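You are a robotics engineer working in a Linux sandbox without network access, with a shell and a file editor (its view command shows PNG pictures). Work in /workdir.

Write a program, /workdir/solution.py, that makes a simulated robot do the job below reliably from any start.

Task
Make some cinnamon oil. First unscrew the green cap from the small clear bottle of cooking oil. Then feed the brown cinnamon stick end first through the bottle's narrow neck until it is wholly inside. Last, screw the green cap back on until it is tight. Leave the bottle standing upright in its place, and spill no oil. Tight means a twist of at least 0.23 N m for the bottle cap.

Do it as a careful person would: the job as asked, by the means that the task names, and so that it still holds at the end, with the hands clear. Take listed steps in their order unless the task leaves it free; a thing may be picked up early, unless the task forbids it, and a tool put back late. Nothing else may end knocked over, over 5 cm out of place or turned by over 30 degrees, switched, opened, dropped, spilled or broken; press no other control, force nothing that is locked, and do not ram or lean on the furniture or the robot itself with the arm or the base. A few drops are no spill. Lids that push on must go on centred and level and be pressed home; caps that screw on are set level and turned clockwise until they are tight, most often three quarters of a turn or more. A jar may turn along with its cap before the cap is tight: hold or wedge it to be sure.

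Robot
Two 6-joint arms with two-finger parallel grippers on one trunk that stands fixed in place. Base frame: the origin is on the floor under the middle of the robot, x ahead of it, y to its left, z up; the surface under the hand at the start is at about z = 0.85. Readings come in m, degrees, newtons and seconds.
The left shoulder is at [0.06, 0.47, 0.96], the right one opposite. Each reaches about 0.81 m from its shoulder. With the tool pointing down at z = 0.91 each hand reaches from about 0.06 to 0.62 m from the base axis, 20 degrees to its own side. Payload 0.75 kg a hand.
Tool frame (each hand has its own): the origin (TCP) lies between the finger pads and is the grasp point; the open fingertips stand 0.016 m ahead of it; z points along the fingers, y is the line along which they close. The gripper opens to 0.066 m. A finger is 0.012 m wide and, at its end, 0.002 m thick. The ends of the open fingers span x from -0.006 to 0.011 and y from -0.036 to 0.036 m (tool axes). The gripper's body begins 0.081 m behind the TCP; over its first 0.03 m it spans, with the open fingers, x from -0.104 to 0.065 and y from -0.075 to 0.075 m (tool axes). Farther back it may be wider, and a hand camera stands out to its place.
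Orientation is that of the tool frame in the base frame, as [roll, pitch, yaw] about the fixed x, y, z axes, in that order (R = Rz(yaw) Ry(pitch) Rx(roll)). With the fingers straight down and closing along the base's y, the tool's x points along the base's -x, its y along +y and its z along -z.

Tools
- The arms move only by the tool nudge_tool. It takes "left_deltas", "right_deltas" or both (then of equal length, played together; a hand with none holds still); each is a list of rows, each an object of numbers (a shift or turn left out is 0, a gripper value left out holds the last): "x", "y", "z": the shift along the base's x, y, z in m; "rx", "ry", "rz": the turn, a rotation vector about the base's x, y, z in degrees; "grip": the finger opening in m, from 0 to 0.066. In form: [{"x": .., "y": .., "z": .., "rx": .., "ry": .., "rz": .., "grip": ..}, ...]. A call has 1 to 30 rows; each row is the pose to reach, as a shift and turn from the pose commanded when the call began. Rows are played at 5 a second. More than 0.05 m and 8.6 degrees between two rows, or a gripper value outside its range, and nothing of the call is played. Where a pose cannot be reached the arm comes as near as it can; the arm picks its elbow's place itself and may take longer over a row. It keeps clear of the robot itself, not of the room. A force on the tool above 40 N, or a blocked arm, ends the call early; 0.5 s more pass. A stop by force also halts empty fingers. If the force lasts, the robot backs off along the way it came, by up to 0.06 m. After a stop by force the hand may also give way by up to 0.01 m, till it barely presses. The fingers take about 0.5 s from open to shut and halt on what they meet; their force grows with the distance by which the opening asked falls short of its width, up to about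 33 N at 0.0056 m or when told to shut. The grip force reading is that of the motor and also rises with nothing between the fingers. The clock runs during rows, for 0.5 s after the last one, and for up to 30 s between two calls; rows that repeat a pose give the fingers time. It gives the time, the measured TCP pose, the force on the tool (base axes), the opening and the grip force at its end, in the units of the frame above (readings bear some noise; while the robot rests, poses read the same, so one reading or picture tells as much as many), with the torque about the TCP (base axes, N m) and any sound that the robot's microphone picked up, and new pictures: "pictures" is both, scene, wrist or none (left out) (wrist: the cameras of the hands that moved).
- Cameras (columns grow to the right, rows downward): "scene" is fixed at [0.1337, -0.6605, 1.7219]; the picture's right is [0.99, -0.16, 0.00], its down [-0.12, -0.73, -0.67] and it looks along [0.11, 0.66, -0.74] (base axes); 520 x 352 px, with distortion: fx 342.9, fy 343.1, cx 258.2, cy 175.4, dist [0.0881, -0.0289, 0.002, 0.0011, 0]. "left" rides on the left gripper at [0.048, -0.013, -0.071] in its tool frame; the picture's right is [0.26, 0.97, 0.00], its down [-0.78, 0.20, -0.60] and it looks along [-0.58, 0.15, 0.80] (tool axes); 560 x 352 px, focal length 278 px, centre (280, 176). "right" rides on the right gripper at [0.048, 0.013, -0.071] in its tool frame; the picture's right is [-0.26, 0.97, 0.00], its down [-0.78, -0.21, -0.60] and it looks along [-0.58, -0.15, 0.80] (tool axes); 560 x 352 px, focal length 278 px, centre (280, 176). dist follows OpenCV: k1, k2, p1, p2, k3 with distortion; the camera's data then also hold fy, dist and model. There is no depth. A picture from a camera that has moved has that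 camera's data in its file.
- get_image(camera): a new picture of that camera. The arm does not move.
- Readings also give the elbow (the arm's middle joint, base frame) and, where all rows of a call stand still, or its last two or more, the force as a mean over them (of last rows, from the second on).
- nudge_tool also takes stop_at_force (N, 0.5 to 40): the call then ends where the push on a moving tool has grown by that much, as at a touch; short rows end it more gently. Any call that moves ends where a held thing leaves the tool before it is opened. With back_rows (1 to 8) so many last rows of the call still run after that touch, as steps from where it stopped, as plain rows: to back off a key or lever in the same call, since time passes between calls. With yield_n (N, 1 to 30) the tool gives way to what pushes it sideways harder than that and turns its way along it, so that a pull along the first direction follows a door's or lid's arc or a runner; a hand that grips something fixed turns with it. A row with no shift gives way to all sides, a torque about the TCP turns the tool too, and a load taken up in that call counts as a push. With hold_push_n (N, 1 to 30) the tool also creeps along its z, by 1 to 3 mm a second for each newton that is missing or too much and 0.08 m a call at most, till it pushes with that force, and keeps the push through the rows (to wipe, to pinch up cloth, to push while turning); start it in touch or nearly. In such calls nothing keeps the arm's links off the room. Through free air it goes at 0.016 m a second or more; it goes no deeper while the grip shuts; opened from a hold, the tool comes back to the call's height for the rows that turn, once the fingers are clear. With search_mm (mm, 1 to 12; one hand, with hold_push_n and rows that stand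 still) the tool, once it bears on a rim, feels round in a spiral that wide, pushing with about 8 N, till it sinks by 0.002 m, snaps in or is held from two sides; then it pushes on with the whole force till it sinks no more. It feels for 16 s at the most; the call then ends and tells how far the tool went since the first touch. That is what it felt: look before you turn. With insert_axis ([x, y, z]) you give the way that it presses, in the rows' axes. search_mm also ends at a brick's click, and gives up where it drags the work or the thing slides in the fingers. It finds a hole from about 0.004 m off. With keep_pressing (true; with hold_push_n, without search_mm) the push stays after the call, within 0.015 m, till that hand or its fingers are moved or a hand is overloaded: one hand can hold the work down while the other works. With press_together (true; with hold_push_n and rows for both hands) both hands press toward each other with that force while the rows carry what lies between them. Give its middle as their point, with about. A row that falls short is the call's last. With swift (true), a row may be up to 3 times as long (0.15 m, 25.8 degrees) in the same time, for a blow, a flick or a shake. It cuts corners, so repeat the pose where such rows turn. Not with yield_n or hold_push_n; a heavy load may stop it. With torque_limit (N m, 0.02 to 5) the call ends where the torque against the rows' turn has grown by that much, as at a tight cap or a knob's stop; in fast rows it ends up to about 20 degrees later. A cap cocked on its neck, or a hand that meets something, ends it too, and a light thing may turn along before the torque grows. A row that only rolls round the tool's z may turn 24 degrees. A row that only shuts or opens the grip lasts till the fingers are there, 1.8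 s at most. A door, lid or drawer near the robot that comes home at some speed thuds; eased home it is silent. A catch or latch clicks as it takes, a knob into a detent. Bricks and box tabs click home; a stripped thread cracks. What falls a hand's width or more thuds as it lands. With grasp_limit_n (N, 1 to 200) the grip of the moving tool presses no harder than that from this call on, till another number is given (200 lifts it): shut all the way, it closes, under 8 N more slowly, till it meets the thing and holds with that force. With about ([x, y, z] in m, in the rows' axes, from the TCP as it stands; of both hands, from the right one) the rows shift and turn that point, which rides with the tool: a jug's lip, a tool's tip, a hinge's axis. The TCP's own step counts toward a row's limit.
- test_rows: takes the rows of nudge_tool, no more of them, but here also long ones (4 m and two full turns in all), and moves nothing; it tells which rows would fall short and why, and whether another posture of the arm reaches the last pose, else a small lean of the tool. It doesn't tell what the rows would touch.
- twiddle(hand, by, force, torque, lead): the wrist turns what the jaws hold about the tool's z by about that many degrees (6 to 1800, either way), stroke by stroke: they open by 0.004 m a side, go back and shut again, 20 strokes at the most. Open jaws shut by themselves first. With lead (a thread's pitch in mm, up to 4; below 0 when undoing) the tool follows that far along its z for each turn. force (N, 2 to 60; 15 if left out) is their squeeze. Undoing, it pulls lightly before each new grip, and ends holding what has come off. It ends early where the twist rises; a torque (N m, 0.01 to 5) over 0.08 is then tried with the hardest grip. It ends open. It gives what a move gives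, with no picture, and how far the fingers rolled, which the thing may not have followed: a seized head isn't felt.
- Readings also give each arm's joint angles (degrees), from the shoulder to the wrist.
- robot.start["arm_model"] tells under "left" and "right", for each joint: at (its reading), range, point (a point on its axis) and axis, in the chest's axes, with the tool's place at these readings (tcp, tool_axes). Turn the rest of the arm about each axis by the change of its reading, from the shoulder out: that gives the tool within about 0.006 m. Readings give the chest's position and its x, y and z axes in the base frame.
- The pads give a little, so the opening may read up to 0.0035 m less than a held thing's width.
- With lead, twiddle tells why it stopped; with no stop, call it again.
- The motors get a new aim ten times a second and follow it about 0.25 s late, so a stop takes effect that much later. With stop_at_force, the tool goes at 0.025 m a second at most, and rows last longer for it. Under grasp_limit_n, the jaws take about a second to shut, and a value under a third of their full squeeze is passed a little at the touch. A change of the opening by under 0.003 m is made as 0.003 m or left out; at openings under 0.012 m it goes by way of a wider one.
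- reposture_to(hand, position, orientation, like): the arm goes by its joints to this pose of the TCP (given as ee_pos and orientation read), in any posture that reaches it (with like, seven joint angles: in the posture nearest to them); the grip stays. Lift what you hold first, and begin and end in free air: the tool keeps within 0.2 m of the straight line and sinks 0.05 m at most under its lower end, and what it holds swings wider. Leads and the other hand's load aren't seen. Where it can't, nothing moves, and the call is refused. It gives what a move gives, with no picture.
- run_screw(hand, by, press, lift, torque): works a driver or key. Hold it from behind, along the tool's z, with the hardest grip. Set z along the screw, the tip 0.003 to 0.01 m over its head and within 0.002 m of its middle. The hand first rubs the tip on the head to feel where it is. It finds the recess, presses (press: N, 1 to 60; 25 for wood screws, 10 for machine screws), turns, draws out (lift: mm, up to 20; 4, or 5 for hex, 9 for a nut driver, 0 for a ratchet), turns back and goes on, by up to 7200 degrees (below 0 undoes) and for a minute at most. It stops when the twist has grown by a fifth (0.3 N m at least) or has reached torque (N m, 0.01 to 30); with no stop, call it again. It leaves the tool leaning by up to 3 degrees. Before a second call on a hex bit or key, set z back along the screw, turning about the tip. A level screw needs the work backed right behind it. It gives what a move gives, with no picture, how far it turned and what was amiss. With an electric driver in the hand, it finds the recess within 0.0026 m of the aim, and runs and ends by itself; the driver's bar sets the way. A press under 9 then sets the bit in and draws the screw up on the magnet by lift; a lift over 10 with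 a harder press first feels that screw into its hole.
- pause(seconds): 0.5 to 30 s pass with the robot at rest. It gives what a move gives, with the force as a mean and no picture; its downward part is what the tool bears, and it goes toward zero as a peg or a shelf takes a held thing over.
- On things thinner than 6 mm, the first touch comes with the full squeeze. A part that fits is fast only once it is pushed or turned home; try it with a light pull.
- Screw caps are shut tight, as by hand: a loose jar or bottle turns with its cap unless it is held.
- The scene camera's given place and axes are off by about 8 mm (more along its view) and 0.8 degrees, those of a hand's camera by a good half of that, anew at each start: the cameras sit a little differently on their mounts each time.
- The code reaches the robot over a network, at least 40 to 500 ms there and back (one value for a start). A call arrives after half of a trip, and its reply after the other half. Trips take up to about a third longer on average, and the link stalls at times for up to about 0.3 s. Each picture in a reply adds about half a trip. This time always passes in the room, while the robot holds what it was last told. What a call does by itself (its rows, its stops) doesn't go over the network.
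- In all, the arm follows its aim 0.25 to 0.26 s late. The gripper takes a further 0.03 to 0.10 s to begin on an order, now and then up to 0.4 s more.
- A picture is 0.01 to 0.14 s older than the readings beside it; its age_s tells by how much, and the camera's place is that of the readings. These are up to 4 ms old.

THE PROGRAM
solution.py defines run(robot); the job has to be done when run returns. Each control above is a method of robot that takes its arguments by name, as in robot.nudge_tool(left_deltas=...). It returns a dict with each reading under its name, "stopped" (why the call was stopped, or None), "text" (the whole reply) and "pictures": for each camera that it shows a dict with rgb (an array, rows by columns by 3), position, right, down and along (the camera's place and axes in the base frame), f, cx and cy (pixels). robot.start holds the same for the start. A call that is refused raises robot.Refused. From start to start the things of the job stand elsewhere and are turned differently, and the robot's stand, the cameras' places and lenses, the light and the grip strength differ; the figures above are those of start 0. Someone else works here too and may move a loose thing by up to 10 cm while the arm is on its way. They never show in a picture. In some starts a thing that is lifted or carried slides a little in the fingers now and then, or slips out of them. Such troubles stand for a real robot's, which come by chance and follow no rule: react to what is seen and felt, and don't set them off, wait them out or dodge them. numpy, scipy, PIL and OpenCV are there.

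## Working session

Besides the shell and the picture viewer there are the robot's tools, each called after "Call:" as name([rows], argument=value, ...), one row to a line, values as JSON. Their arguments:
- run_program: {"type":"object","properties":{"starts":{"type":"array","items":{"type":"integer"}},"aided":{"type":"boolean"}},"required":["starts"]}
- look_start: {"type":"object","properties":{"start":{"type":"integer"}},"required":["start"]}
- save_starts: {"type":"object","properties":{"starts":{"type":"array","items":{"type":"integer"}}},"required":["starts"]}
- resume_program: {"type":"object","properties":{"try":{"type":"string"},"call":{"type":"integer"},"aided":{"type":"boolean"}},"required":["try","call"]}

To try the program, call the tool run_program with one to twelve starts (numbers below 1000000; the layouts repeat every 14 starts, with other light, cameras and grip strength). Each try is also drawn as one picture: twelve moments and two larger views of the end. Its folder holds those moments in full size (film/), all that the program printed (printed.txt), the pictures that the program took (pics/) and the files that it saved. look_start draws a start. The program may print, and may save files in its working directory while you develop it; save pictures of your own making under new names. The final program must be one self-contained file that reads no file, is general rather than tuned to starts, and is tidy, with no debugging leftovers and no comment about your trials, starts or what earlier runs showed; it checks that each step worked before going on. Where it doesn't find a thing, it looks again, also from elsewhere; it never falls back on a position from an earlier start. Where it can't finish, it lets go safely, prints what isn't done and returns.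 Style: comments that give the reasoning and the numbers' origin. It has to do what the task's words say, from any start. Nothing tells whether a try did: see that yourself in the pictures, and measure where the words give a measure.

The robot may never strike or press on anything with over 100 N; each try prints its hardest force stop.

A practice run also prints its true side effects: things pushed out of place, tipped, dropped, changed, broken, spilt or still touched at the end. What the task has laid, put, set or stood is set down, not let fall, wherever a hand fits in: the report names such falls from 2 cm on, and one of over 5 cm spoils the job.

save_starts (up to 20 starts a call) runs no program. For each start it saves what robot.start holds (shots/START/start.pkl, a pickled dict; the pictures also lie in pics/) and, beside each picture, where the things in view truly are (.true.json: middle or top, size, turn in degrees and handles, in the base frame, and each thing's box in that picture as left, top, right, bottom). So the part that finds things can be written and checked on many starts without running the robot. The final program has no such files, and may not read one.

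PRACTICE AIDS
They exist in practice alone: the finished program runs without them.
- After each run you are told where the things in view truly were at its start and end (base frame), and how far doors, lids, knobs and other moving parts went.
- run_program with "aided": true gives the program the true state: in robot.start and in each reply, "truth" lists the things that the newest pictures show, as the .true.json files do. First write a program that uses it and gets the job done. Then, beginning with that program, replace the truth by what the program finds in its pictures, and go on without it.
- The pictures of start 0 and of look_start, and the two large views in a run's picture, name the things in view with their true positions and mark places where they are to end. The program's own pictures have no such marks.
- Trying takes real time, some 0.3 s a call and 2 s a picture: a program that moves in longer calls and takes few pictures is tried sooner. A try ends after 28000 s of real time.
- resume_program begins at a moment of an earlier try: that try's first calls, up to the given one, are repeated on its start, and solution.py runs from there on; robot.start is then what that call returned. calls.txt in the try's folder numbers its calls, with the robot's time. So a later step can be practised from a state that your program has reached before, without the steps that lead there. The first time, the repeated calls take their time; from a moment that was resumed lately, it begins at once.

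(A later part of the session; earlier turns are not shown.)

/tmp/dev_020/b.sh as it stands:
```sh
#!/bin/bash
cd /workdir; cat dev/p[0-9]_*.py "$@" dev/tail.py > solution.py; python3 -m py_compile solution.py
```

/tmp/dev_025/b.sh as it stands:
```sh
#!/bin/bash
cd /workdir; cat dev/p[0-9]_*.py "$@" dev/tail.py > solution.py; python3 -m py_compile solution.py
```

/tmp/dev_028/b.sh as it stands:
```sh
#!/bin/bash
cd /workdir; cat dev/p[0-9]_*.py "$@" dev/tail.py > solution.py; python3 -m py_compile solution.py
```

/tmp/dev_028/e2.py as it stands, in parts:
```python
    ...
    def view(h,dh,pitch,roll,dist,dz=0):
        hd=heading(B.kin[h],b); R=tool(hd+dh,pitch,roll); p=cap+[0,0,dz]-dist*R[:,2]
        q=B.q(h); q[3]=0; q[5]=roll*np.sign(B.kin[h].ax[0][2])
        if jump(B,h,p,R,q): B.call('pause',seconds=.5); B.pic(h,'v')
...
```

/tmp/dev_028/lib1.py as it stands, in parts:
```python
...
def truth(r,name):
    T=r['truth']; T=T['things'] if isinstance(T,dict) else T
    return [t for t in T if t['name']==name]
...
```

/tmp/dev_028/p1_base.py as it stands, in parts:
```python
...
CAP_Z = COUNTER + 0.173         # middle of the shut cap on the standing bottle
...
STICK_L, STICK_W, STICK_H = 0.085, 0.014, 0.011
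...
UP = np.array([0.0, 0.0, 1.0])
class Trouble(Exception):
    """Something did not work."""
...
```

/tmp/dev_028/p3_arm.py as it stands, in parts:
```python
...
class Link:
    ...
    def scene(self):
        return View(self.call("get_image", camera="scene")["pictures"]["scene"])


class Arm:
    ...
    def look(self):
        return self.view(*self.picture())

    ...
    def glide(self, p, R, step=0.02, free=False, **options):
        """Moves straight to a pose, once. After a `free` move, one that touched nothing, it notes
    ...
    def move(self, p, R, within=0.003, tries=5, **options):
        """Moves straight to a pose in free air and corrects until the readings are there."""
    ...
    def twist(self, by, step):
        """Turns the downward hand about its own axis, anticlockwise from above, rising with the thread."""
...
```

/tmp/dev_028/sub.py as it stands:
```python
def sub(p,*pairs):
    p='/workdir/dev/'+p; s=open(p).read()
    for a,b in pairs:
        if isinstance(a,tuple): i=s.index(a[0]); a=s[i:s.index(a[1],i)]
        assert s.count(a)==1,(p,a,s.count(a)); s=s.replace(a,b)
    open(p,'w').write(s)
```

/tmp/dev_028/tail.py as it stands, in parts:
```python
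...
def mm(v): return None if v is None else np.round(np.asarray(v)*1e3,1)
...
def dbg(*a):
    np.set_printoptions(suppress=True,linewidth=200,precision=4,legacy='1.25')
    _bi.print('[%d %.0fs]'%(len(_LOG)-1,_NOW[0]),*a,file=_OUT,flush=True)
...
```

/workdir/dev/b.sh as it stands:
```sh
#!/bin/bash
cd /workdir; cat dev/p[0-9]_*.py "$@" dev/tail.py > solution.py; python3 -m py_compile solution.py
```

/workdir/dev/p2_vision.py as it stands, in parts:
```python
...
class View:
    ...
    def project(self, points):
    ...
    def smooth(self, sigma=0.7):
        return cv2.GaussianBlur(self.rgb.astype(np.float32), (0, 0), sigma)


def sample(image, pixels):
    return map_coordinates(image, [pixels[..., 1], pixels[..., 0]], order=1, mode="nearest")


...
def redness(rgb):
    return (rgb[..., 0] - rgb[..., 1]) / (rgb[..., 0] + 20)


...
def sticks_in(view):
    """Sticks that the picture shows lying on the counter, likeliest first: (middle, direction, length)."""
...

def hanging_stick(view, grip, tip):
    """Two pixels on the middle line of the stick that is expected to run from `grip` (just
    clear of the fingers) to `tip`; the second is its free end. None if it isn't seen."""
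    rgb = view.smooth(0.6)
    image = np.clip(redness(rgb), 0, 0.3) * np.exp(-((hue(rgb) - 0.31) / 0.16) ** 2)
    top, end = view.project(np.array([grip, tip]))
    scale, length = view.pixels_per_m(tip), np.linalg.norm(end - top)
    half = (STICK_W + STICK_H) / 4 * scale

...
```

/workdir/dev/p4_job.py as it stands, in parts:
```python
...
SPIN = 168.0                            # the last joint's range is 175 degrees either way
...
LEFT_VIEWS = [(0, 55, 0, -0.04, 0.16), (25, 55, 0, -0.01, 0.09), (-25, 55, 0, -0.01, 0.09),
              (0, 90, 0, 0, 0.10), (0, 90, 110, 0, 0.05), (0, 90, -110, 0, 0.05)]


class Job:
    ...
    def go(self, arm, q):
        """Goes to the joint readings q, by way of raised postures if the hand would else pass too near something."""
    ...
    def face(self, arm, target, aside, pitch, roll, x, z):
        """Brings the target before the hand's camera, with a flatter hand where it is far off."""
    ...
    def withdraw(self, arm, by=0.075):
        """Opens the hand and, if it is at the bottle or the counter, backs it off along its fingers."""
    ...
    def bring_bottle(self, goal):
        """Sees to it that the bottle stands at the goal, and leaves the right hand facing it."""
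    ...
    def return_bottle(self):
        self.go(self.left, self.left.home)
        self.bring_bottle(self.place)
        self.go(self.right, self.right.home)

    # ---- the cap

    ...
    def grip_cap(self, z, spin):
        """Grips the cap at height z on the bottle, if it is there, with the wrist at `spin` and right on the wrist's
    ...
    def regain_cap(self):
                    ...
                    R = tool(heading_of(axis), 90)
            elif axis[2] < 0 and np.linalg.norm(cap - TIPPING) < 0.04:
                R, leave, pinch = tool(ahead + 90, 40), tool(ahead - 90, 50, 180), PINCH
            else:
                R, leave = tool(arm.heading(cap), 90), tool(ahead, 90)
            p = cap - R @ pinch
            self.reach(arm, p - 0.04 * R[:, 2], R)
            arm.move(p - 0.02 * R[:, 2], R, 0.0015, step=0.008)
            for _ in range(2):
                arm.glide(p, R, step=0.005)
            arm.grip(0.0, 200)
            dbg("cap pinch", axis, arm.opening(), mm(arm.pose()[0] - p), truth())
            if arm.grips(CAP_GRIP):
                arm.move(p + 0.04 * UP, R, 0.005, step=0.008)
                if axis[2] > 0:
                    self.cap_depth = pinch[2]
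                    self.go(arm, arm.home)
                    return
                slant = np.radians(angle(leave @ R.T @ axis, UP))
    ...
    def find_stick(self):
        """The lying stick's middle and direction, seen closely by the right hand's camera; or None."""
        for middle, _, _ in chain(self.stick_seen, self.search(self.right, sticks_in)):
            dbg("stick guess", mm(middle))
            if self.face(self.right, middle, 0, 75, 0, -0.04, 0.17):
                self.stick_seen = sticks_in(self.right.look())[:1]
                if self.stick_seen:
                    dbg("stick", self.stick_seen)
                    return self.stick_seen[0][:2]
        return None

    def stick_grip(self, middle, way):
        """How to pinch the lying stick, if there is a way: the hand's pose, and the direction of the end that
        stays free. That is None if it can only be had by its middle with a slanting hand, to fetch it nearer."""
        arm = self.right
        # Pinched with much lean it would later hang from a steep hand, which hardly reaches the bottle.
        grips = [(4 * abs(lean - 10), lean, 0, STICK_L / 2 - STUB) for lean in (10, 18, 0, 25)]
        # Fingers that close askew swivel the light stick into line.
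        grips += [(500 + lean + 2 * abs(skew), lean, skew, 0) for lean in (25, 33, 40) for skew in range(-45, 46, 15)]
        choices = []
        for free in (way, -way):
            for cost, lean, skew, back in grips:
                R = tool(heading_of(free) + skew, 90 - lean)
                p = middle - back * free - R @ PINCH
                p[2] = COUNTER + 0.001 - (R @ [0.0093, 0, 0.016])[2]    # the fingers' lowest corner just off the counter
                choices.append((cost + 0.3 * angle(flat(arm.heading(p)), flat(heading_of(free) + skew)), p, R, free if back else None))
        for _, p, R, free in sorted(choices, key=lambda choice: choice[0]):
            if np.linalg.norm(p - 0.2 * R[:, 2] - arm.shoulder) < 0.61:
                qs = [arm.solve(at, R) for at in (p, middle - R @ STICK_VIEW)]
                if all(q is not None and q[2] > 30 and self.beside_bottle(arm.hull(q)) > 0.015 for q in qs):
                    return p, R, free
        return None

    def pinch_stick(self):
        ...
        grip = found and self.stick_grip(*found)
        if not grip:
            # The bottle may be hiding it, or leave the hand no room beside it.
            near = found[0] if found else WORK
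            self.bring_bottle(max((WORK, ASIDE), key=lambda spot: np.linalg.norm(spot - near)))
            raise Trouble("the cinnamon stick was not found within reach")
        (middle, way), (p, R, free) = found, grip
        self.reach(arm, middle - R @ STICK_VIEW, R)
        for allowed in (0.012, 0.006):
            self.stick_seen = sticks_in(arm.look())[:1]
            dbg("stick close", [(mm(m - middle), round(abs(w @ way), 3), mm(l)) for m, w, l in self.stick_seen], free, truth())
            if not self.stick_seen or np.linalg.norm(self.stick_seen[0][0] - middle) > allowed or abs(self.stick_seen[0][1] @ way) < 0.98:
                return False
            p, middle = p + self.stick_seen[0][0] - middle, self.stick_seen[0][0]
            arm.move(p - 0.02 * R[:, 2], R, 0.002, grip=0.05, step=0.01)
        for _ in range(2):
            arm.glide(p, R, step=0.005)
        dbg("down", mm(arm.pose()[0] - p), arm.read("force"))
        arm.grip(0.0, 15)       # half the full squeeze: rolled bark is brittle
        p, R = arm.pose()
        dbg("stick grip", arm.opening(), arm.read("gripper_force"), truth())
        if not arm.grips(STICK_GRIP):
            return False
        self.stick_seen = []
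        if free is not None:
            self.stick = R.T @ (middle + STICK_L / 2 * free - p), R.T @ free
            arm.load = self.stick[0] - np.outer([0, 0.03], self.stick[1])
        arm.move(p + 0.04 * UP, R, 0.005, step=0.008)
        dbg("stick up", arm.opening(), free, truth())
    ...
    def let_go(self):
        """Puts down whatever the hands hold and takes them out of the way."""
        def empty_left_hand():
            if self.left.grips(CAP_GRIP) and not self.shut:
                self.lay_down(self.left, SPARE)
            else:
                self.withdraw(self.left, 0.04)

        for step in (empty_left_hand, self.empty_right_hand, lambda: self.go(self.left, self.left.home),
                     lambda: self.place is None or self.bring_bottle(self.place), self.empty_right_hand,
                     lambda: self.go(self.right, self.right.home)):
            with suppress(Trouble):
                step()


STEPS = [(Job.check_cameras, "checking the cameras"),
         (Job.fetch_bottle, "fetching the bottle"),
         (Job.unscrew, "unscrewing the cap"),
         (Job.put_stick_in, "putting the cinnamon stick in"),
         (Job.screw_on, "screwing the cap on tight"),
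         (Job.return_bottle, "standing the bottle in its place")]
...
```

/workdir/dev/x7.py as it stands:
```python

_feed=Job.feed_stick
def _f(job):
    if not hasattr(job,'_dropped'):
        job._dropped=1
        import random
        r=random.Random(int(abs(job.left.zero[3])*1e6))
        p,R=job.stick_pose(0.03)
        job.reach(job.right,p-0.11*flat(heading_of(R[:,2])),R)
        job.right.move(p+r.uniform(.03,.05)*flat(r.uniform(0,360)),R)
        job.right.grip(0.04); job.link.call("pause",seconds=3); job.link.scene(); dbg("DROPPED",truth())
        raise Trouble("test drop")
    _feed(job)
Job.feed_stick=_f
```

View /workdir/dev/m.png

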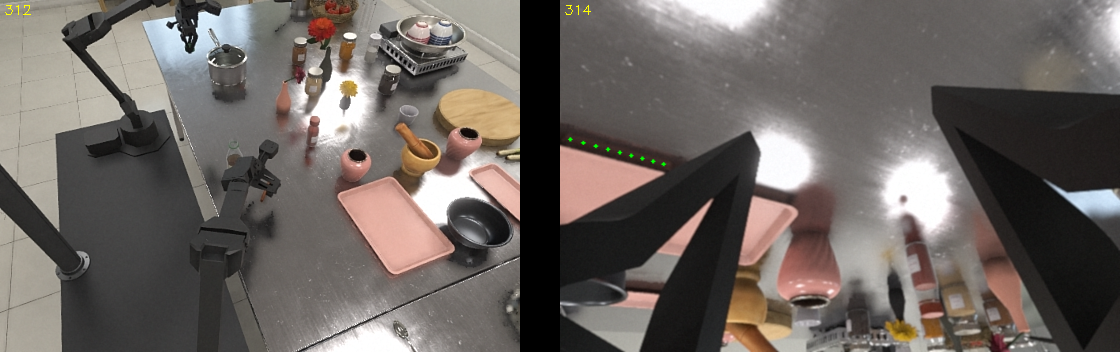

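```bash
cd /workdir/dev && python3 - <<'E'
import sys; sys.path.insert(0,'/workdir/dev')
from sub import sub
sub('p2_vision.py',
("def hanging_stick(view, grip, tip):",
'''def stick_lies_at(view, middle, way):
    """Whether most of the stick's expected middle line is brown, give or take half its width."""
    line = middle + np.linspace(-0.035, 0.035, 15)[:, None, None] * way
    pixels = view.project(line + np.linspace(-0.5, 0.5, 5)[:, None] * STICK_W * np.cross(UP, way))
    share = np.mean(sample(redness(view.smooth()), pixels).max(1) > 0.13)
    dbg("lies", round(share, 2))
    return share > 0.7


def hanging_stick(view, grip, tip):'''))
sub('p4_job.py',
(('''            dbg("stick guess", mm(middle))''','''    def stick_grip('''),
'''            dbg("stick guess", mm(middle))
            # Near the picture's edge a mirror image may pass for it: only a find in the middle counts.
            for _ in range(2):
                self.stick_seen = sticks_in(self.right.look())[:1] if self.face(self.right, middle, *STICK_SIGHT) else []
                dbg("stick", self.stick_seen)
                if not self.stick_seen:
                    break
                aimed, (middle, way, _) = middle, self.stick_seen[0]
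                if np.linalg.norm(middle - aimed) < 0.04:
                    return middle, way
        return None

'''),
('''              (0, 90, 0, 0, 0.10), (0, 90, 110, 0, 0.05), (0, 90, -110, 0, 0.05)]
''','''              (0, 90, 0, 0, 0.10), (0, 90, 110, 0, 0.05), (0, 90, -110, 0, 0.05)]
STICK_SIGHT = (0, 75, 0, -0.04, 0.17)
'''),
(('''        for allowed in (0.012, 0.006):''','''        for _ in range(2):
            arm.glide(p, R, step=0.005)
        dbg("down"'''),
'''        self.stick_seen = sticks_in(arm.look())[:1]
        dbg("stick close", [(mm(m - middle), round(abs(w @ way), 3), mm(l)) for m, w, l in self.stick_seen], free, truth())
        # Glare on an end shifts a find by up to 10 mm along the stick, so the two looks are averaged.
        shifts = [(seen - middle) / 2 for seen, along, _ in self.stick_seen
                  if np.linalg.norm(seen - middle) < 0.015 and abs(along @ way) > 0.98]
        if not shifts:
            return False
        p, middle = p + shifts[0], middle + shifts[0]
        arm.move(p - 0.02 * R[:, 2], R, 0.002, grip=0.05, step=0.01)
        if not stick_lies_at(arm.look(), middle, way):
            return False
'''),
('''        self.go(self.left, self.left.home)
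        self.bring_bottle(self.place)
''','''        self.go(self.left, self.left.home)
        if any(np.linalg.norm((middle - self.place)[:2]) < 0.1 for middle, _, _ in self.stick_seen):
            raise Trouble("the bottle would be stood on the cinnamon stick")
        self.bring_bottle(self.place)
'''),
('''        for step in (empty_left_hand, self.empty_right_hand, lambda: self.go(self.left, self.left.home),
                     lambda: self.place is None or self.bring_bottle(self.place), self.empty_right_hand,
                     lambda: self.go(self.right, self.right.home)):
''','''        for step in (empty_left_hand, self.empty_right_hand, lambda: self.place is None or self.return_bottle(),
                     self.empty_right_hand, lambda: self.go(self.left, self.left.home),
                     lambda: self.go(self.right, self.right.home)):
'''))
E
cd /workdir; dev/b.sh dev/x7.py; sed -n '/def find_stick/,/def stick_grip/p' dev/p4_job.py
```

```text
    def find_stick(self):
        """The lying stick's middle and direction, seen closely by the right hand's camera; or None."""
        for middle, _, _ in chain(self.stick_seen, self.search(self.right, sticks_in)):
            dbg("stick guess", mm(middle))
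            # Near the picture's edge a mirror image may pass for it: only a find in the middle counts.
            for _ in range(2):
                self.stick_seen = sticks_in(self.right.look())[:1] if self.face(self.right, middle, *STICK_SIGHT) else []
                dbg("stick", self.stick_seen)
                if not self.stick_seen:
                    break
                aimed, (middle, way, _) = middle, self.stick_seen[0]
                if np.linalg.norm(middle - aimed) < 0.04:
                    return middle, way
        return None

    def stick_grip(self, middle, way):
```

Call:
run_program(starts=[45,43,39,44,48,52], aided=true)

```text
start 45: the program ran to its end; ended at 493 s after 307 calls; force stops 0; side effects: none; picture: runs/032_start45/film.png
truly, at the start (base frame, m): cooking oil bottle middle [0.397, 0.108, 0.939], turned 91.0 degrees; cinnamon stick middle [0.398, -0.294, 0.856], turned 40.0 degrees; saucepan lid middle [0.5, 0.617, 0.965], turned 90.0 degrees; saucepan middle [0.5, 0.7, 0.899], turned 90.0 degrees; bottle cap middle [0.397, 0.108, 1.023], turned 91.0 degrees; teaspoon middle [0.54, -0.64, 0.857], turned 90.0 degrees
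truly, at the end (base frame, m): cooking oil bottle middle [0.337, 0.117, 0.939], turned 94.0 degrees; cinnamon stick middle [0.355, 0.151, 0.892], turned -143.0 degrees; saucepan lid middle [0.5, 0.617, 0.965], turned 90.0 degrees; saucepan middle [0.5, 0.7, 0.899], turned 90.0 degrees; bottle cap middle [0.337, 0.117, 1.023], turned 159.0 degrees; teaspoon middle [0.54, -0.64, 0.857], turned 90.0 degrees
Setback in putting the cinnamon stick in: test drop.
Setback in putting the cinnamon stick in: the cinnamon stick was not found within reach.
Setback in putting the cinnamon stick in: the cinnamon stick was not found within reach.
Setback in putting the cinnamon stick in: the cinnamon stick was not found within reach.
Setback in putting the cinnamon stick in: the cinnamon stick was not found within reach.
Setback in standing the bottle in its place: the bottle would be stood on the cinnamon stick.
Setback in standing the bottle in its place: the bottle would be stood on the cinnamon stick.
Setback in standing the bottle in its place: the bottle would be stood on the cinnamon stick.
Setback in standing the bottle in its place: the bottle would be stood on the cinnamon stick.
Setback in standing the bottle in its place: the bottle would be stood on the cinnamon stick.
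Not done: putting the cinnamon stick in, standing the bottle in its place.

start 43: the program ran to its end; ended at 447 s after 266 calls; force stops 0; side effects: none; picture: runs/032_start43/film.png
truly, at the start (base frame, m): cooking oil bottle middle [0.497, 0.099, 0.939], turned 145.0 degrees; cinnamon stick middle [0.477, -0.046, 0.856], turned 45.0 degrees; bottle cap middle [0.497, 0.099, 1.023], turned 145.0 degrees; teaspoon middle [0.54, -0.64, 0.857], turned 90.0 degrees; dahlia middle [0.66, 0.288, 0.952], turned -1.0 degrees
truly, at the end (base frame, m): cooking oil bottle middle [0.497, 0.097, 0.939], turned 146.0 degrees; bottle cap middle [0.497, 0.097, 1.023], turned -149.0 degrees; teaspoon middle [0.54, -0.64, 0.857], turned 90.0 degrees
Setback in putting the cinnamon stick in: test drop.
Done: the stick is in the oil, the cap is tight and the bottle stands in its place.

start 39: the program ran to its end; ended at 848 s after 459 calls; force stops 0; side effects: none; picture: runs/032_start39/film.png
truly, at the start (base frame, m): cooking oil bottle middle [0.462, 0.034, 0.939], turned 21.0 degrees; cinnamon stick middle [0.429, -0.101, 0.856], turned -97.0 degrees; saucepan lid middle [0.5, 0.717, 0.965], turned 90.0 degrees; teaspoon middle [0.54, -0.54, 0.857], turned 90.0 degrees; dahlia middle [0.66, 0.388, 0.952], turned -1.0 degrees; saucepan middle [0.5, 0.8, 0.899], turned 90.0 degrees; bud vase middle [0.633, 0.4, 0.917], turned 0.0 degrees
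truly, at the end (base frame, m): cooking oil bottle middle [0.462, 0.032, 0.939], turned 40.0 degrees; saucepan lid middle [0.5, 0.717, 0.965], turned 90.0 degrees; teaspoon middle [0.54, -0.54, 0.857], turned 90.0 degrees; dahlia middle [0.66, 0.388, 0.952], turned -1.0 degrees; saucepan middle [0.5, 0.8, 0.899], turned 90.0 degrees; bud vase middle [0.633, 0.4, 0.917], turned 0.0 degrees
Setback in putting the cinnamon stick in: test drop.
Setback in putting the cinnamon stick in: the cinnamon stick was not found within reach.
Done: the stick is in the oil, the cap is tight and the bottle stands in its place.

start 44: the program ran to its end; ended at 455 s after 262 calls; force stops 0; side effects: none; picture: runs/032_start44/film.png
truly, at the start (base frame, m): cooking oil bottle middle [0.498, -0.001, 0.939], turned -175.0 degrees; cinnamon stick middle [0.454, -0.162, 0.856], turned 49.0 degrees; saucepan lid middle [0.55, 0.717, 0.965], turned 90.0 degrees; teaspoon middle [0.59, -0.54, 0.857], turned 90.0 degrees
truly, at the end (base frame, m): cooking oil bottle middle [0.499, 0.001, 0.939], turned -172.0 degrees; teaspoon middle [0.59, -0.54, 0.857], turned 90.0 degrees
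Setback in putting the cinnamon stick in: test drop.
Done: the stick is in the oil, the cap is tight and the bottle stands in its place.

start 48: the program ran to its end; ended at 764 s after 425 calls; force stops 0; side effects: none; picture: runs/032_start48/film.png
truly, at the start (base frame, m): cooking oil bottle middle [0.309, 0.001, 0.939], turned 167.0 degrees; cinnamon stick middle [0.397, -0.06, 0.856], turned 0.0 degrees; saucepan lid middle [0.5, 0.717, 0.965], turned 90.0 degrees; teaspoon middle [0.54, -0.54, 0.857], turned 90.0 degrees; bottle cap middle [0.517, 0.18, 0.961], turned 0.0 degrees; dahlia middle [0.66, 0.388, 0.952], turned -1.0 degrees; bud vase middle [0.633, 0.4, 0.917], turned 0.0 degrees; saucepan middle [0.5, 0.8, 0.899], turned 90.0 degrees; chilli sauce bottle middle [0.517, 0.18, 0.908], turned 0.0 degrees
truly, at the end (base frame, m): cooking oil bottle middle [0.314, 0.002, 0.939], turned 177.0 degrees; saucepan lid middle [0.5, 0.717, 0.965], turned 90.0 degrees; teaspoon middle [0.54, -0.54, 0.857], turned 90.0 degrees; bottle cap middle [0.517, 0.18, 0.961], turned 0.0 degrees; dahlia middle [0.66, 0.388, 0.952], turned -1.0 degrees; saucepan middle [0.5, 0.8, 0.899], turned 90.0 degrees; bud vase middle [0.633, 0.4, 0.917], turned 0.0 degrees; chilli sauce bottle middle [0.517, 0.18, 0.908], turned 0.0 degrees
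Setback in putting the cinnamon stick in: test drop.
Setback in putting the cinnamon stick in: the cinnamon stick was not found within reach.
Setback in putting the cinnamon stick in: the cinnamon stick could not be picked up.
Done: the stick is in the oil, the cap is tight and the bottle stands in its place.

start 52: the program ran to its end; ended at 486 s after 238 calls; force stops 0; side effects: none; picture: runs/032_start52/film.png
truly, at the start (base frame, m): cooking oil bottle middle [0.324, 0.022, 0.939], turned 177.0 degrees; cinnamon stick middle [0.255, -0.14, 0.856], turned -81.0 degrees; saucepan lid middle [0.5, 0.717, 0.965], turned 90.0 degrees; teaspoon middle [0.54, -0.54, 0.857], turned 90.0 degrees; bottle cap middle [0.517, 0.18, 0.961], turned 0.0 degrees; dahlia middle [0.66, 0.388, 0.952], turned -1.0 degrees; saucepan middle [0.5, 0.8, 0.899], turned 90.0 degrees; bud vase middle [0.633, 0.4, 0.917], turned 0.0 degrees; chilli sauce bottle middle [0.517, 0.18, 0.908], turned 0.0 degrees
truly, at the end (base frame, m): cooking oil bottle middle [0.326, 0.022, 0.939], turned 178.0 degrees; saucepan lid middle [0.5, 0.717, 0.965], turned 90.0 degrees; teaspoon middle [0.54, -0.54, 0.857], turned 90.0 degrees; bottle cap middle [0.517, 0.18, 0.961], turned 0.0 degrees; dahlia middle [0.66, 0.388, 0.952], turned -1.0 degrees; saucepan middle [0.5, 0.8, 0.899], turned 90.0 degrees; bud vase middle [0.633, 0.4, 0.917], turned 0.0 degrees; chilli sauce bottle middle [0.517, 0.18, 0.908], turned 0.0 degrees
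Setback in putting the cinnamon stick in: test drop.
Done: the stick is in the oil, the cap is tight and the bottle stands in its place.
```

```bash
cd /workdir && grep -E "set down|bottle grip|turned|tight|DROPPED" runs/032_start39/dbg.txt | sed 's/cin(.*//' | cut -c1-150; echo; sed -n '/DROPPED/,$p' runs/032_start48/dbg.txt | grep -E "DROPPED|stick|lies|TROUBLE|down|SOUND" | sed 's/bot(.*//; s/array//g; s/np.float64//g' | cut -c1-190 | head -32
```

```text
[45 42s] bottle grip 0.0504 33.3 coo(462,34,939 y21 t0) 
[65 58s] set down [464.6  30.1 956.5] 0.0504 coo(463,33,939 y20 t0) 
[82 76s] bottle grip 0.0504 32.8 coo(463,33,939 y20 t0) 
[129 111s] set down [330.6 120.  935.9] 0.0504 coo(329,122,939 y34 t1) 
[173 151s] bottle grip 0.05 32.8 coo(329,123,939 y34 t0) 
[228 200s] turned [0.29, 0.33, -0.05] 0.0297 coo(328,123,940 y34 t0) 
[296 269s] DROPPED coo(328,123,939 y34 t0) 
[332 307s] bottle grip 0.0504 32.7 coo(328,123,939 y34 t0) 
[379 342s] set down [439.9 -36.  936.6] 0.05 coo(437,-36,940 y19 t4) 
[520 478s] bottle grip 0.0504 33.2 coo(442,-31,939 y19 t0) 
[571 517s] set down [329.9 122.6 936.4] 0.0504 coo(328,124,939 y36 t1) 
[674 592s] bottle grip 0.0504 32.7 coo(330,123,939 y36 t0) 
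[775 673s] tight [0.1, 0.08, 0.28, 0.31, 0.41, 0.48, 0.52, 0.49, 0.91] 273 0.08499999999999999 0.0297 coo(330,122,939 y36 t1) 
[801 700s] bottle grip 0.0508 32.6 coo(331,120,939 y36 t0) 
[820 713s] set down [365.4  96.3 952.7] 0.0514 coo(365,99,940 y33 t3) 
[850 740s] bottle grip 0.0504 33.2 coo(358,95,939 y51 t0) 
[862 749s] set down [361.   94.2 951.6] 0.05 coo(358,96,940 y51 t2) 
[881 767s] bottle grip 0.0508 32.7 coo(361,97,939 y50 t0) 
[900 781s] set down [396.9  73.2 951.9] 0.0508 coo(395,76,940 y46 t3) 
[926 804s] bottle grip 0.0508 33.0 coo(392,79,939 y48 t0) 
[963 832s] set down [463.   28.6 935.3] 0.0508 coo(461,32,940 y40 t1) 

[265 255s] DROPPED coo(339,112,939 y170 t0) cin(298,124,892 y76 t90) 
[265 255s] TROUBLE test drop coo(339,112,939 y170 t0) cin(298,124,892 y76 t90) 
[275 265s] stick guess [391.9 -37.6 855.5]
[280 271s] stick [(([ 0.591 , -0.1856,  0.8555]), ([ 0.0006, -1.    , -0.    ]), 0.09743703338381543)]
[284 273s] stick []
[289 276s] stick guess [303.6 180.1 855.5]
[293 280s] stick [(([0.3135, 0.1778, 0.8555]), ([0.49  , 0.8717, 0.    ]), 0.10561272174823284)]
[352 330s] set down [442.1 -38.  934.2] 0.0496 coo(448,-49,939 y152 t0) cin(298,124,892 y51 t90) 
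[365 341s] TROUBLE the cinnamon stick was not found within reach coo(448,-49,939 y152 t0) cin(298,124,892 y51 t90) 
[371 345s] stick guess [313.5 177.8 855.5]
[376 351s] stick [(([0.3102, 0.1787, 0.8555]), ([0.4338, 0.901 , 0.    ]), 0.10465237431707028)]
[380 353s] stick close [] [0.4338 0.901  0.    ] coo(448,-49,939 y152 t0) cin(298,124,892 y51 t90) 
[381 353s] stick guess [299.6 147.8 855.5]
[385 356s] stick [(([0.3063, 0.1678, 0.8555]), ([0.4511, 0.8925, 0.    ]), 0.09295706465706499)]
[389 359s] stick close [] [0.4511 0.8925 0.    ] coo(448,-49,939 y152 t0) cin(298,124,892 y51 t90) 
[390 359s] stick guess [391.9 -37.6 855.5]
[394 362s] stick []
[399 365s] stick guess [303.7 180.1 855.5]
[403 369s] stick [(([0.3129, 0.1774, 0.8555]), ([0.481 , 0.8767, 0.    ]), 0.10484008176684649)]
[407 372s] stick close [] [0.481  0.8767 0.    ] coo(448,-49,939 y152 t0) cin(298,124,892 y51 t90) 
[408 372s] stick guess [299.3 144.6 855.5]
[412 375s] stick [(([0.3068, 0.1694, 0.8555]), ([0.4401, 0.898 , 0.    ]), 0.09547573090976144)]
[416 377s] stick close [] [0.4401 0.898  0.    ] coo(448,-49,939 y152 t0) cin(298,124,892 y51 t90) 
[417 377s] stick guess [391.9 -37.6 855.5]
[421 381s] stick []
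[426 384s] stick guess [303.7 180.1 855.5]
[430 388s] stick [(([0.3135, 0.1785, 0.8555]), ([0.4804, 0.877 , 0.    ]), 0.10590699804955805)]
[434 390s] stick close [] [0.4804 0.877  0.    ] coo(448,-49,939 y152 t0) cin(298,124,892 y51 t90) 
[435 390s] stick guess [299.1 141.1 855.5]
[439 393s] stick [(([0.3068, 0.1721, 0.8555]), ([0.425 , 0.9052, 0.    ]), 0.09688046398085054)]
[443 396s] stick close [] [0.425  0.9052 0.    ] coo(448,-49,939 y152 t0) cin(298,124,892 y51 t90) 
[444 396s] stick guess [298.6 137.7 855.5]
```

```bash
cd /workdir && cat > dev/x8.py <<'E'

def _turn(job):
    job.go(job.right,job.right.home)
    job.grip_cap(CAP_Z,SPIN); job.left.twist(-70,6); job.withdraw(job.left,0.04); job.go(job.left,job.left.home); job.link.scene()
STEPS[2:]=[(_turn,'turn')]
E
dev/b.sh dev/x8.py
```

```text
(no output)
```

Call:
run_program(starts=[46], aided=true)

```text
start 46: the program ran to its end; ended at 86 s after 49 calls; force stops 0; side effects: none; picture: runs/033_start46/film.png
truly, at the start (base frame, m): cooking oil bottle middle [0.336, 0.114, 0.939], turned 50.0 degrees; cinnamon stick middle [0.466, -0.178, 0.856], turned 178.0 degrees; saucepan lid middle [0.55, 0.617, 0.965], turned 90.0 degrees; bottle cap middle [0.336, 0.114, 1.023], turned 50.0 degrees; saucepan middle [0.55, 0.7, 0.899], turned 90.0 degrees; teaspoon middle [0.59, -0.64, 0.857], turned 90.0 degrees
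truly, at the end (base frame, m): cooking oil bottle middle [0.335, 0.112, 0.939], turned -20.0 degrees; cinnamon stick middle [0.466, -0.178, 0.856], turned 178.0 degrees; bottle cap middle [0.335, 0.112, 1.023], turned -20.0 degrees; teaspoon middle [0.59, -0.64, 0.857], turned 90.0 degrees
Done: the stick is in the oil, the cap is tight and the bottle stands in its place.
```

```bash
cd /workdir && dev/b.sh && cp -r dev /tmp/dev_034 && cat > dev/slips.sh <<'E'
#!/bin/bash
for f in $(grep -l "left the tool" /workdir/runs/$1*/dbg.txt); do echo "== $f"; grep -v "go fine" $f | grep -B4 -A3 "STOPPED" | grep -E "stick grip|TROUBLE|SOUND|go left" | sed 's/; the commanded pose is now the measured one//; s/bot(.*//; s/the held thing left the tool//' | cut -c1-170; done
E
chmod +x dev/slips.sh
```

```text
(no output)
```

Call:
run_program(starts=[7,12,30,35,57,62,63,64,65,66,67,68], aided=true)

```text
start 7: the program ran to its end; ended at 387 s after 227 calls; force stops 0; side effects: none; picture: runs/034_start7/film.png
truly, at the start (base frame, m): cooking oil bottle middle [0.37, -0.008, 0.939], turned -98.0 degrees; cinnamon stick middle [0.464, -0.282, 0.856], turned -11.0 degrees; bottle cap middle [0.37, -0.008, 1.023], turned -98.0 degrees; saucepan lid middle [0.5, 0.667, 0.965], turned 90.0 degrees; saucepan middle [0.5, 0.75, 0.899], turned 90.0 degrees; dahlia middle [0.66, 0.338, 0.952], turned -1.0 degrees; bud vase middle [0.633, 0.35, 0.917], turned 0.0 degrees
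truly, at the end (base frame, m): cooking oil bottle middle [0.372, -0.006, 0.939], turned -97.0 degrees; bottle cap middle [0.372, -0.006, 1.023], turned -38.0 degrees; saucepan middle [0.5, 0.75, 0.899], turned 90.0 degrees
Done: the stick is in the oil, the cap is tight and the bottle stands in its place.

start 12: the program ran to its end; ended at 386 s after 222 calls; force stops 0; side effects: none; picture: runs/034_start12/film.png
truly, at the start (base frame, m): cooking oil bottle middle [0.524, 0.078, 0.939], turned -79.0 degrees; cinnamon stick middle [0.35, -0.227, 0.856], turned 55.0 degrees; saucepan lid middle [0.5, 0.717, 0.965], turned 90.0 degrees; teaspoon middle [0.54, -0.54, 0.857], turned 90.0 degrees; dahlia middle [0.66, 0.388, 0.952], turned -1.0 degrees; saucepan middle [0.5, 0.8, 0.899], turned 90.0 degrees; bud vase middle [0.633, 0.4, 0.917], turned 0.0 degrees
truly, at the end (base frame, m): cooking oil bottle middle [0.523, 0.08, 0.939], turned -78.0 degrees; teaspoon middle [0.54, -0.54, 0.857], turned 90.0 degrees; saucepan middle [0.5, 0.8, 0.899], turned 90.0 degrees
Done: the stick is in the oil, the cap is tight and the bottle stands in its place.

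start 30: the program ran to its end; ended at 557 s after 304 calls; force stops 0; side effects: none; picture: runs/034_start30/film.png
truly, at the start (base frame, m): cooking oil bottle middle [0.498, -0.001, 0.939], turned -175.0 degrees; cinnamon stick middle [0.454, -0.162, 0.856], turned 49.0 degrees; saucepan lid middle [0.55, 0.717, 0.965], turned 90.0 degrees; teaspoon middle [0.59, -0.54, 0.857], turned 90.0 degrees
truly, at the end (base frame, m): cooking oil bottle middle [0.498, 0.001, 0.939], turned 142.0 degrees; teaspoon middle [0.59, -0.54, 0.857], turned 90.0 degrees
Done: the stick is in the oil, the cap is tight and the bottle stands in its place.

start 35: the program ran to its end; ended at 426 s after 255 calls; force stops 0; side effects: none; picture: runs/034_start35/film.png
truly, at the start (base frame, m): cooking oil bottle middle [0.37, -0.008, 0.939], turned -98.0 degrees; cinnamon stick middle [0.464, -0.282, 0.856], turned -11.0 degrees; bottle cap middle [0.37, -0.008, 1.023], turned -98.0 degrees; saucepan lid middle [0.5, 0.667, 0.965], turned 90.0 degrees; saucepan middle [0.5, 0.75, 0.899], turned 90.0 degrees; dahlia middle [0.66, 0.338, 0.952], turned -1.0 degrees; bud vase middle [0.633, 0.35, 0.917], turned 0.0 degrees
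truly, at the end (base frame, m): cooking oil bottle middle [0.368, -0.006, 0.939], turned -94.0 degrees; bottle cap middle [0.368, -0.006, 1.024], turned -46.0 degrees; saucepan lid middle [0.5, 0.667, 0.965], turned 90.0 degrees; saucepan middle [0.5, 0.75, 0.899], turned 90.0 degrees
Setback in putting the cinnamon stick in: stopped in row 10 (right hand): the held thing left the tool; the commanded pose is now the measured one.
Done: the stick is in the oil, the cap is tight and the bottle stands in its place.

start 57: the program ran to its end; ended at 464 s after 277 calls; force stops 0; side effects: none; picture: runs/034_start57/film.png
truly, at the start (base frame, m): cooking oil bottle middle [0.497, 0.099, 0.939], turned 145.0 degrees; cinnamon stick middle [0.477, -0.046, 0.856], turned 45.0 degrees; saucepan lid middle [0.5, 0.617, 0.965], turned 90.0 degrees; saucepan middle [0.5, 0.7, 0.899], turned 90.0 degrees; teaspoon middle [0.54, -0.64, 0.857], turned 90.0 degrees; bottle cap middle [0.497, 0.099, 1.023], turned 145.0 degrees; dahlia middle [0.66, 0.288, 0.952], turned -1.0 degrees
truly, at the end (base frame, m): cooking oil bottle middle [0.498, 0.099, 0.939], turned 147.0 degrees; saucepan lid middle [0.5, 0.617, 0.965], turned 90.0 degrees; saucepan middle [0.5, 0.7, 0.899], turned 90.0 degrees; teaspoon middle [0.54, -0.64, 0.857], turned 90.0 degrees; bottle cap middle [0.498, 0.099, 1.023], turned -139.0 degrees
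Done: the stick is in the oil, the cap is tight and the bottle stands in its place.

start 62: the program ran to its end; ended at 880 s after 499 calls; force stops 0; side effects: none; picture: runs/034_start62/film.png
truly, at the start (base frame, m): cooking oil bottle middle [0.309, 0.001, 0.939], turned 167.0 degrees; cinnamon stick middle [0.397, -0.06, 0.856], turned 0.0 degrees; saucepan lid middle [0.5, 0.717, 0.965], turned 90.0 degrees; teaspoon middle [0.54, -0.54, 0.857], turned 90.0 degrees; bottle cap middle [0.517, 0.18, 0.961], turned 0.0 degrees; dahlia middle [0.66, 0.388, 0.952], turned -1.0 degrees; bud vase middle [0.633, 0.4, 0.917], turned 0.0 degrees; saucepan middle [0.5, 0.8, 0.899], turned 90.0 degrees; chilli sauce bottle middle [0.517, 0.18, 0.908], turned 0.0 degrees
truly, at the end (base frame, m): cooking oil bottle middle [0.31, 0.003, 0.939], turned 170.0 degrees; cinnamon stick middle [0.465, 0.082, 0.856], turned -7.0 degrees; teaspoon middle [0.54, -0.54, 0.857], turned 90.0 degrees; bottle cap middle [0.517, 0.18, 0.961], turned 0.0 degrees; bud vase middle [0.633, 0.4, 0.917], turned 0.0 degrees; chilli sauce bottle middle [0.517, 0.18, 0.908], turned 0.0 degrees
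Setback in putting the cinnamon stick in: stopped in row 4 (right hand): the held thing left the tool; the commanded pose is now the measured one.
Setback in putting the cinnamon stick in: the cinnamon stick was not found within reach.
Setback in putting the cinnamon stick in: the cinnamon stick was not found within reach.
Setback in putting the cinnamon stick in: the cinnamon stick was not found within reach.
Setback in putting the cinnamon stick in: the cinnamon stick was not found within reach.
Setback in screwing the cap on tight: the cap does not go over the neck.
Not done: putting the cinnamon stick in.

start 63: the program ran to its end; ended at 416 s after 235 calls; force stops 0; side effects: none; picture: runs/034_start63/film.png
truly, at the start (base frame, m): cooking oil bottle middle [0.37, -0.008, 0.939], turned -98.0 degrees; cinnamon stick middle [0.464, -0.282, 0.856], turned -11.0 degrees; bottle cap middle [0.37, -0.008, 1.023], turned -98.0 degrees; saucepan lid middle [0.5, 0.667, 0.965], turned 90.0 degrees; saucepan middle [0.5, 0.75, 0.899], turned 90.0 degrees; dahlia middle [0.66, 0.338, 0.952], turned -1.0 degrees; bud vase middle [0.633, 0.35, 0.917], turned 0.0 degrees
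truly, at the end (base frame, m): cooking oil bottle middle [0.371, -0.005, 0.939], turned -97.0 degrees; bottle cap middle [0.371, -0.005, 1.023], turned -37.0 degrees; saucepan lid middle [0.5, 0.667, 0.965], turned 90.0 degrees; saucepan middle [0.5, 0.75, 0.899], turned 90.0 degrees; dahlia middle [0.66, 0.338, 0.952], turned -1.0 degrees; bud vase middle [0.633, 0.35, 0.917], turned 0.0 degrees
Done: the stick is in the oil, the cap is tight and the bottle stands in its place.

start 64: the program ran to its end; ended at 458 s after 225 calls; force stops 0; side effects: none; picture: runs/034_start64/film.png
truly, at the start (base frame, m): cooking oil bottle middle [0.423, 0.092, 0.939], turned -46.0 degrees; cinnamon stick middle [0.326, -0.064, 0.856], turned 37.0 degrees; saucepan lid middle [0.5, 0.667, 0.965], turned 90.0 degrees; teaspoon middle [0.54, -0.59, 0.857], turned 90.0 degrees; saucepan middle [0.5, 0.75, 0.899], turned 90.0 degrees; bottle cap middle [0.423, 0.092, 1.023], turned -46.0 degrees; dahlia middle [0.66, 0.338, 0.952], turned -1.0 degrees; bud vase middle [0.633, 0.35, 0.917], turned 0.0 degrees
truly, at the end (base frame, m): cooking oil bottle middle [0.422, 0.091, 0.939], turned -43.0 degrees; saucepan lid middle [0.5, 0.667, 0.965], turned 90.0 degrees; teaspoon middle [0.54, -0.59, 0.857], turned 90.0 degrees; saucepan middle [0.5, 0.75, 0.899], turned 90.0 degrees; bottle cap middle [0.422, 0.091, 1.023], turned 17.0 degrees; dahlia middle [0.66, 0.338, 0.952], turned -1.0 degrees; bud vase middle [0.633, 0.35, 0.917], turned 0.0 degrees
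Done: the stick is in the oil, the cap is tight and the bottle stands in its place.

start 65: the program ran to its end; ended at 513 s after 274 calls; force stops 0; side effects: none; picture: runs/034_start65/film.png
truly, at the start (base frame, m): cooking oil bottle middle [0.268, -0.03, 0.939], turned -31.0 degrees; cinnamon stick middle [0.455, -0.054, 0.856], turned 5.0 degrees; saucepan lid middle [0.5, 0.667, 0.965], turned 90.0 degrees; teaspoon middle [0.54, -0.59, 0.857], turned 90.0 degrees; saucepan middle [0.5, 0.75, 0.899], turned 90.0 degrees; dahlia middle [0.66, 0.338, 0.952], turned -1.0 degrees; bud vase middle [0.633, 0.35, 0.917], turned 0.0 degrees
truly, at the end (base frame, m): cooking oil bottle middle [0.27, -0.03, 0.939], turned -31.0 degrees; teaspoon middle [0.54, -0.59, 0.857], turned 90.0 degrees
Setback in screwing the cap on tight: the open neck is not seen under the cap.
Done: the stick is in the oil, the cap is tight and the bottle stands in its place.

start 66: the program ran to its end; ended at 418 s after 232 calls; force stops 0; side effects: none; picture: runs/034_start66/film.png
truly, at the start (base frame, m): cooking oil bottle middle [0.324, 0.022, 0.939], turned 177.0 degrees; cinnamon stick middle [0.255, -0.14, 0.856], turned -81.0 degrees; saucepan lid middle [0.5, 0.717, 0.965], turned 90.0 degrees; teaspoon middle [0.54, -0.54, 0.857], turned 90.0 degrees; bottle cap middle [0.517, 0.18, 0.961], turned 0.0 degrees; dahlia middle [0.66, 0.388, 0.952], turned -1.0 degrees; saucepan middle [0.5, 0.8, 0.899], turned 90.0 degrees; bud vase middle [0.633, 0.4, 0.917], turned 0.0 degrees; chilli sauce bottle middle [0.517, 0.18, 0.908], turned 0.0 degrees
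truly, at the end (base frame, m): cooking oil bottle middle [0.326, 0.024, 0.939], turned 177.0 degrees; teaspoon middle [0.54, -0.54, 0.857], turned 90.0 degrees; bottle cap middle [0.517, 0.18, 0.961], turned 0.0 degrees
Done: the stick is in the oil, the cap is tight and the bottle stands in its place.

start 67: the program ran to its end; ended at 405 s after 218 calls; force stops 0; side effects: none; picture: runs/034_start67/film.png
truly, at the start (base frame, m): cooking oil bottle middle [0.462, 0.034, 0.939], turned 21.0 degrees; cinnamon stick middle [0.429, -0.101, 0.856], turned -97.0 degrees; saucepan lid middle [0.5, 0.717, 0.965], turned 90.0 degrees; teaspoon middle [0.54, -0.54, 0.857], turned 90.0 degrees; dahlia middle [0.66, 0.388, 0.952], turned -1.0 degrees; saucepan middle [0.5, 0.8, 0.899], turned 90.0 degrees; bud vase middle [0.633, 0.4, 0.917], turned 0.0 degrees
truly, at the end (base frame, m): cooking oil bottle middle [0.464, 0.034, 0.939], turned 19.0 degrees; teaspoon middle [0.54, -0.54, 0.857], turned 90.0 degrees; saucepan middle [0.5, 0.8, 0.899], turned 90.0 degrees; bud vase middle [0.633, 0.4, 0.917], turned 0.0 degrees
Done: the stick is in the oil, the cap is tight and the bottle stands in its place.

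start 68: the program ran to its end; ended at 394 s after 215 calls; force stops 0; side effects: none; picture: runs/034_start68/film.png
truly, at the start (base frame, m): cooking oil bottle middle [0.524, 0.078, 0.939], turned -79.0 degrees; cinnamon stick middle [0.35, -0.227, 0.856], turned 55.0 degrees; saucepan lid middle [0.5, 0.717, 0.965], turned 90.0 degrees; teaspoon middle [0.54, -0.54, 0.857], turned 90.0 degrees; dahlia middle [0.66, 0.388, 0.952], turned -1.0 degrees; saucepan middle [0.5, 0.8, 0.899], turned 90.0 degrees; bud vase middle [0.633, 0.4, 0.917], turned 0.0 degrees
truly, at the end (base frame, m): cooking oil bottle middle [0.525, 0.078, 0.939], turned -80.0 degrees; teaspoon middle [0.54, -0.54, 0.857], turned 90.0 degrees
Done: the stick is in the oil, the cap is tight and the bottle stands in its place.
```

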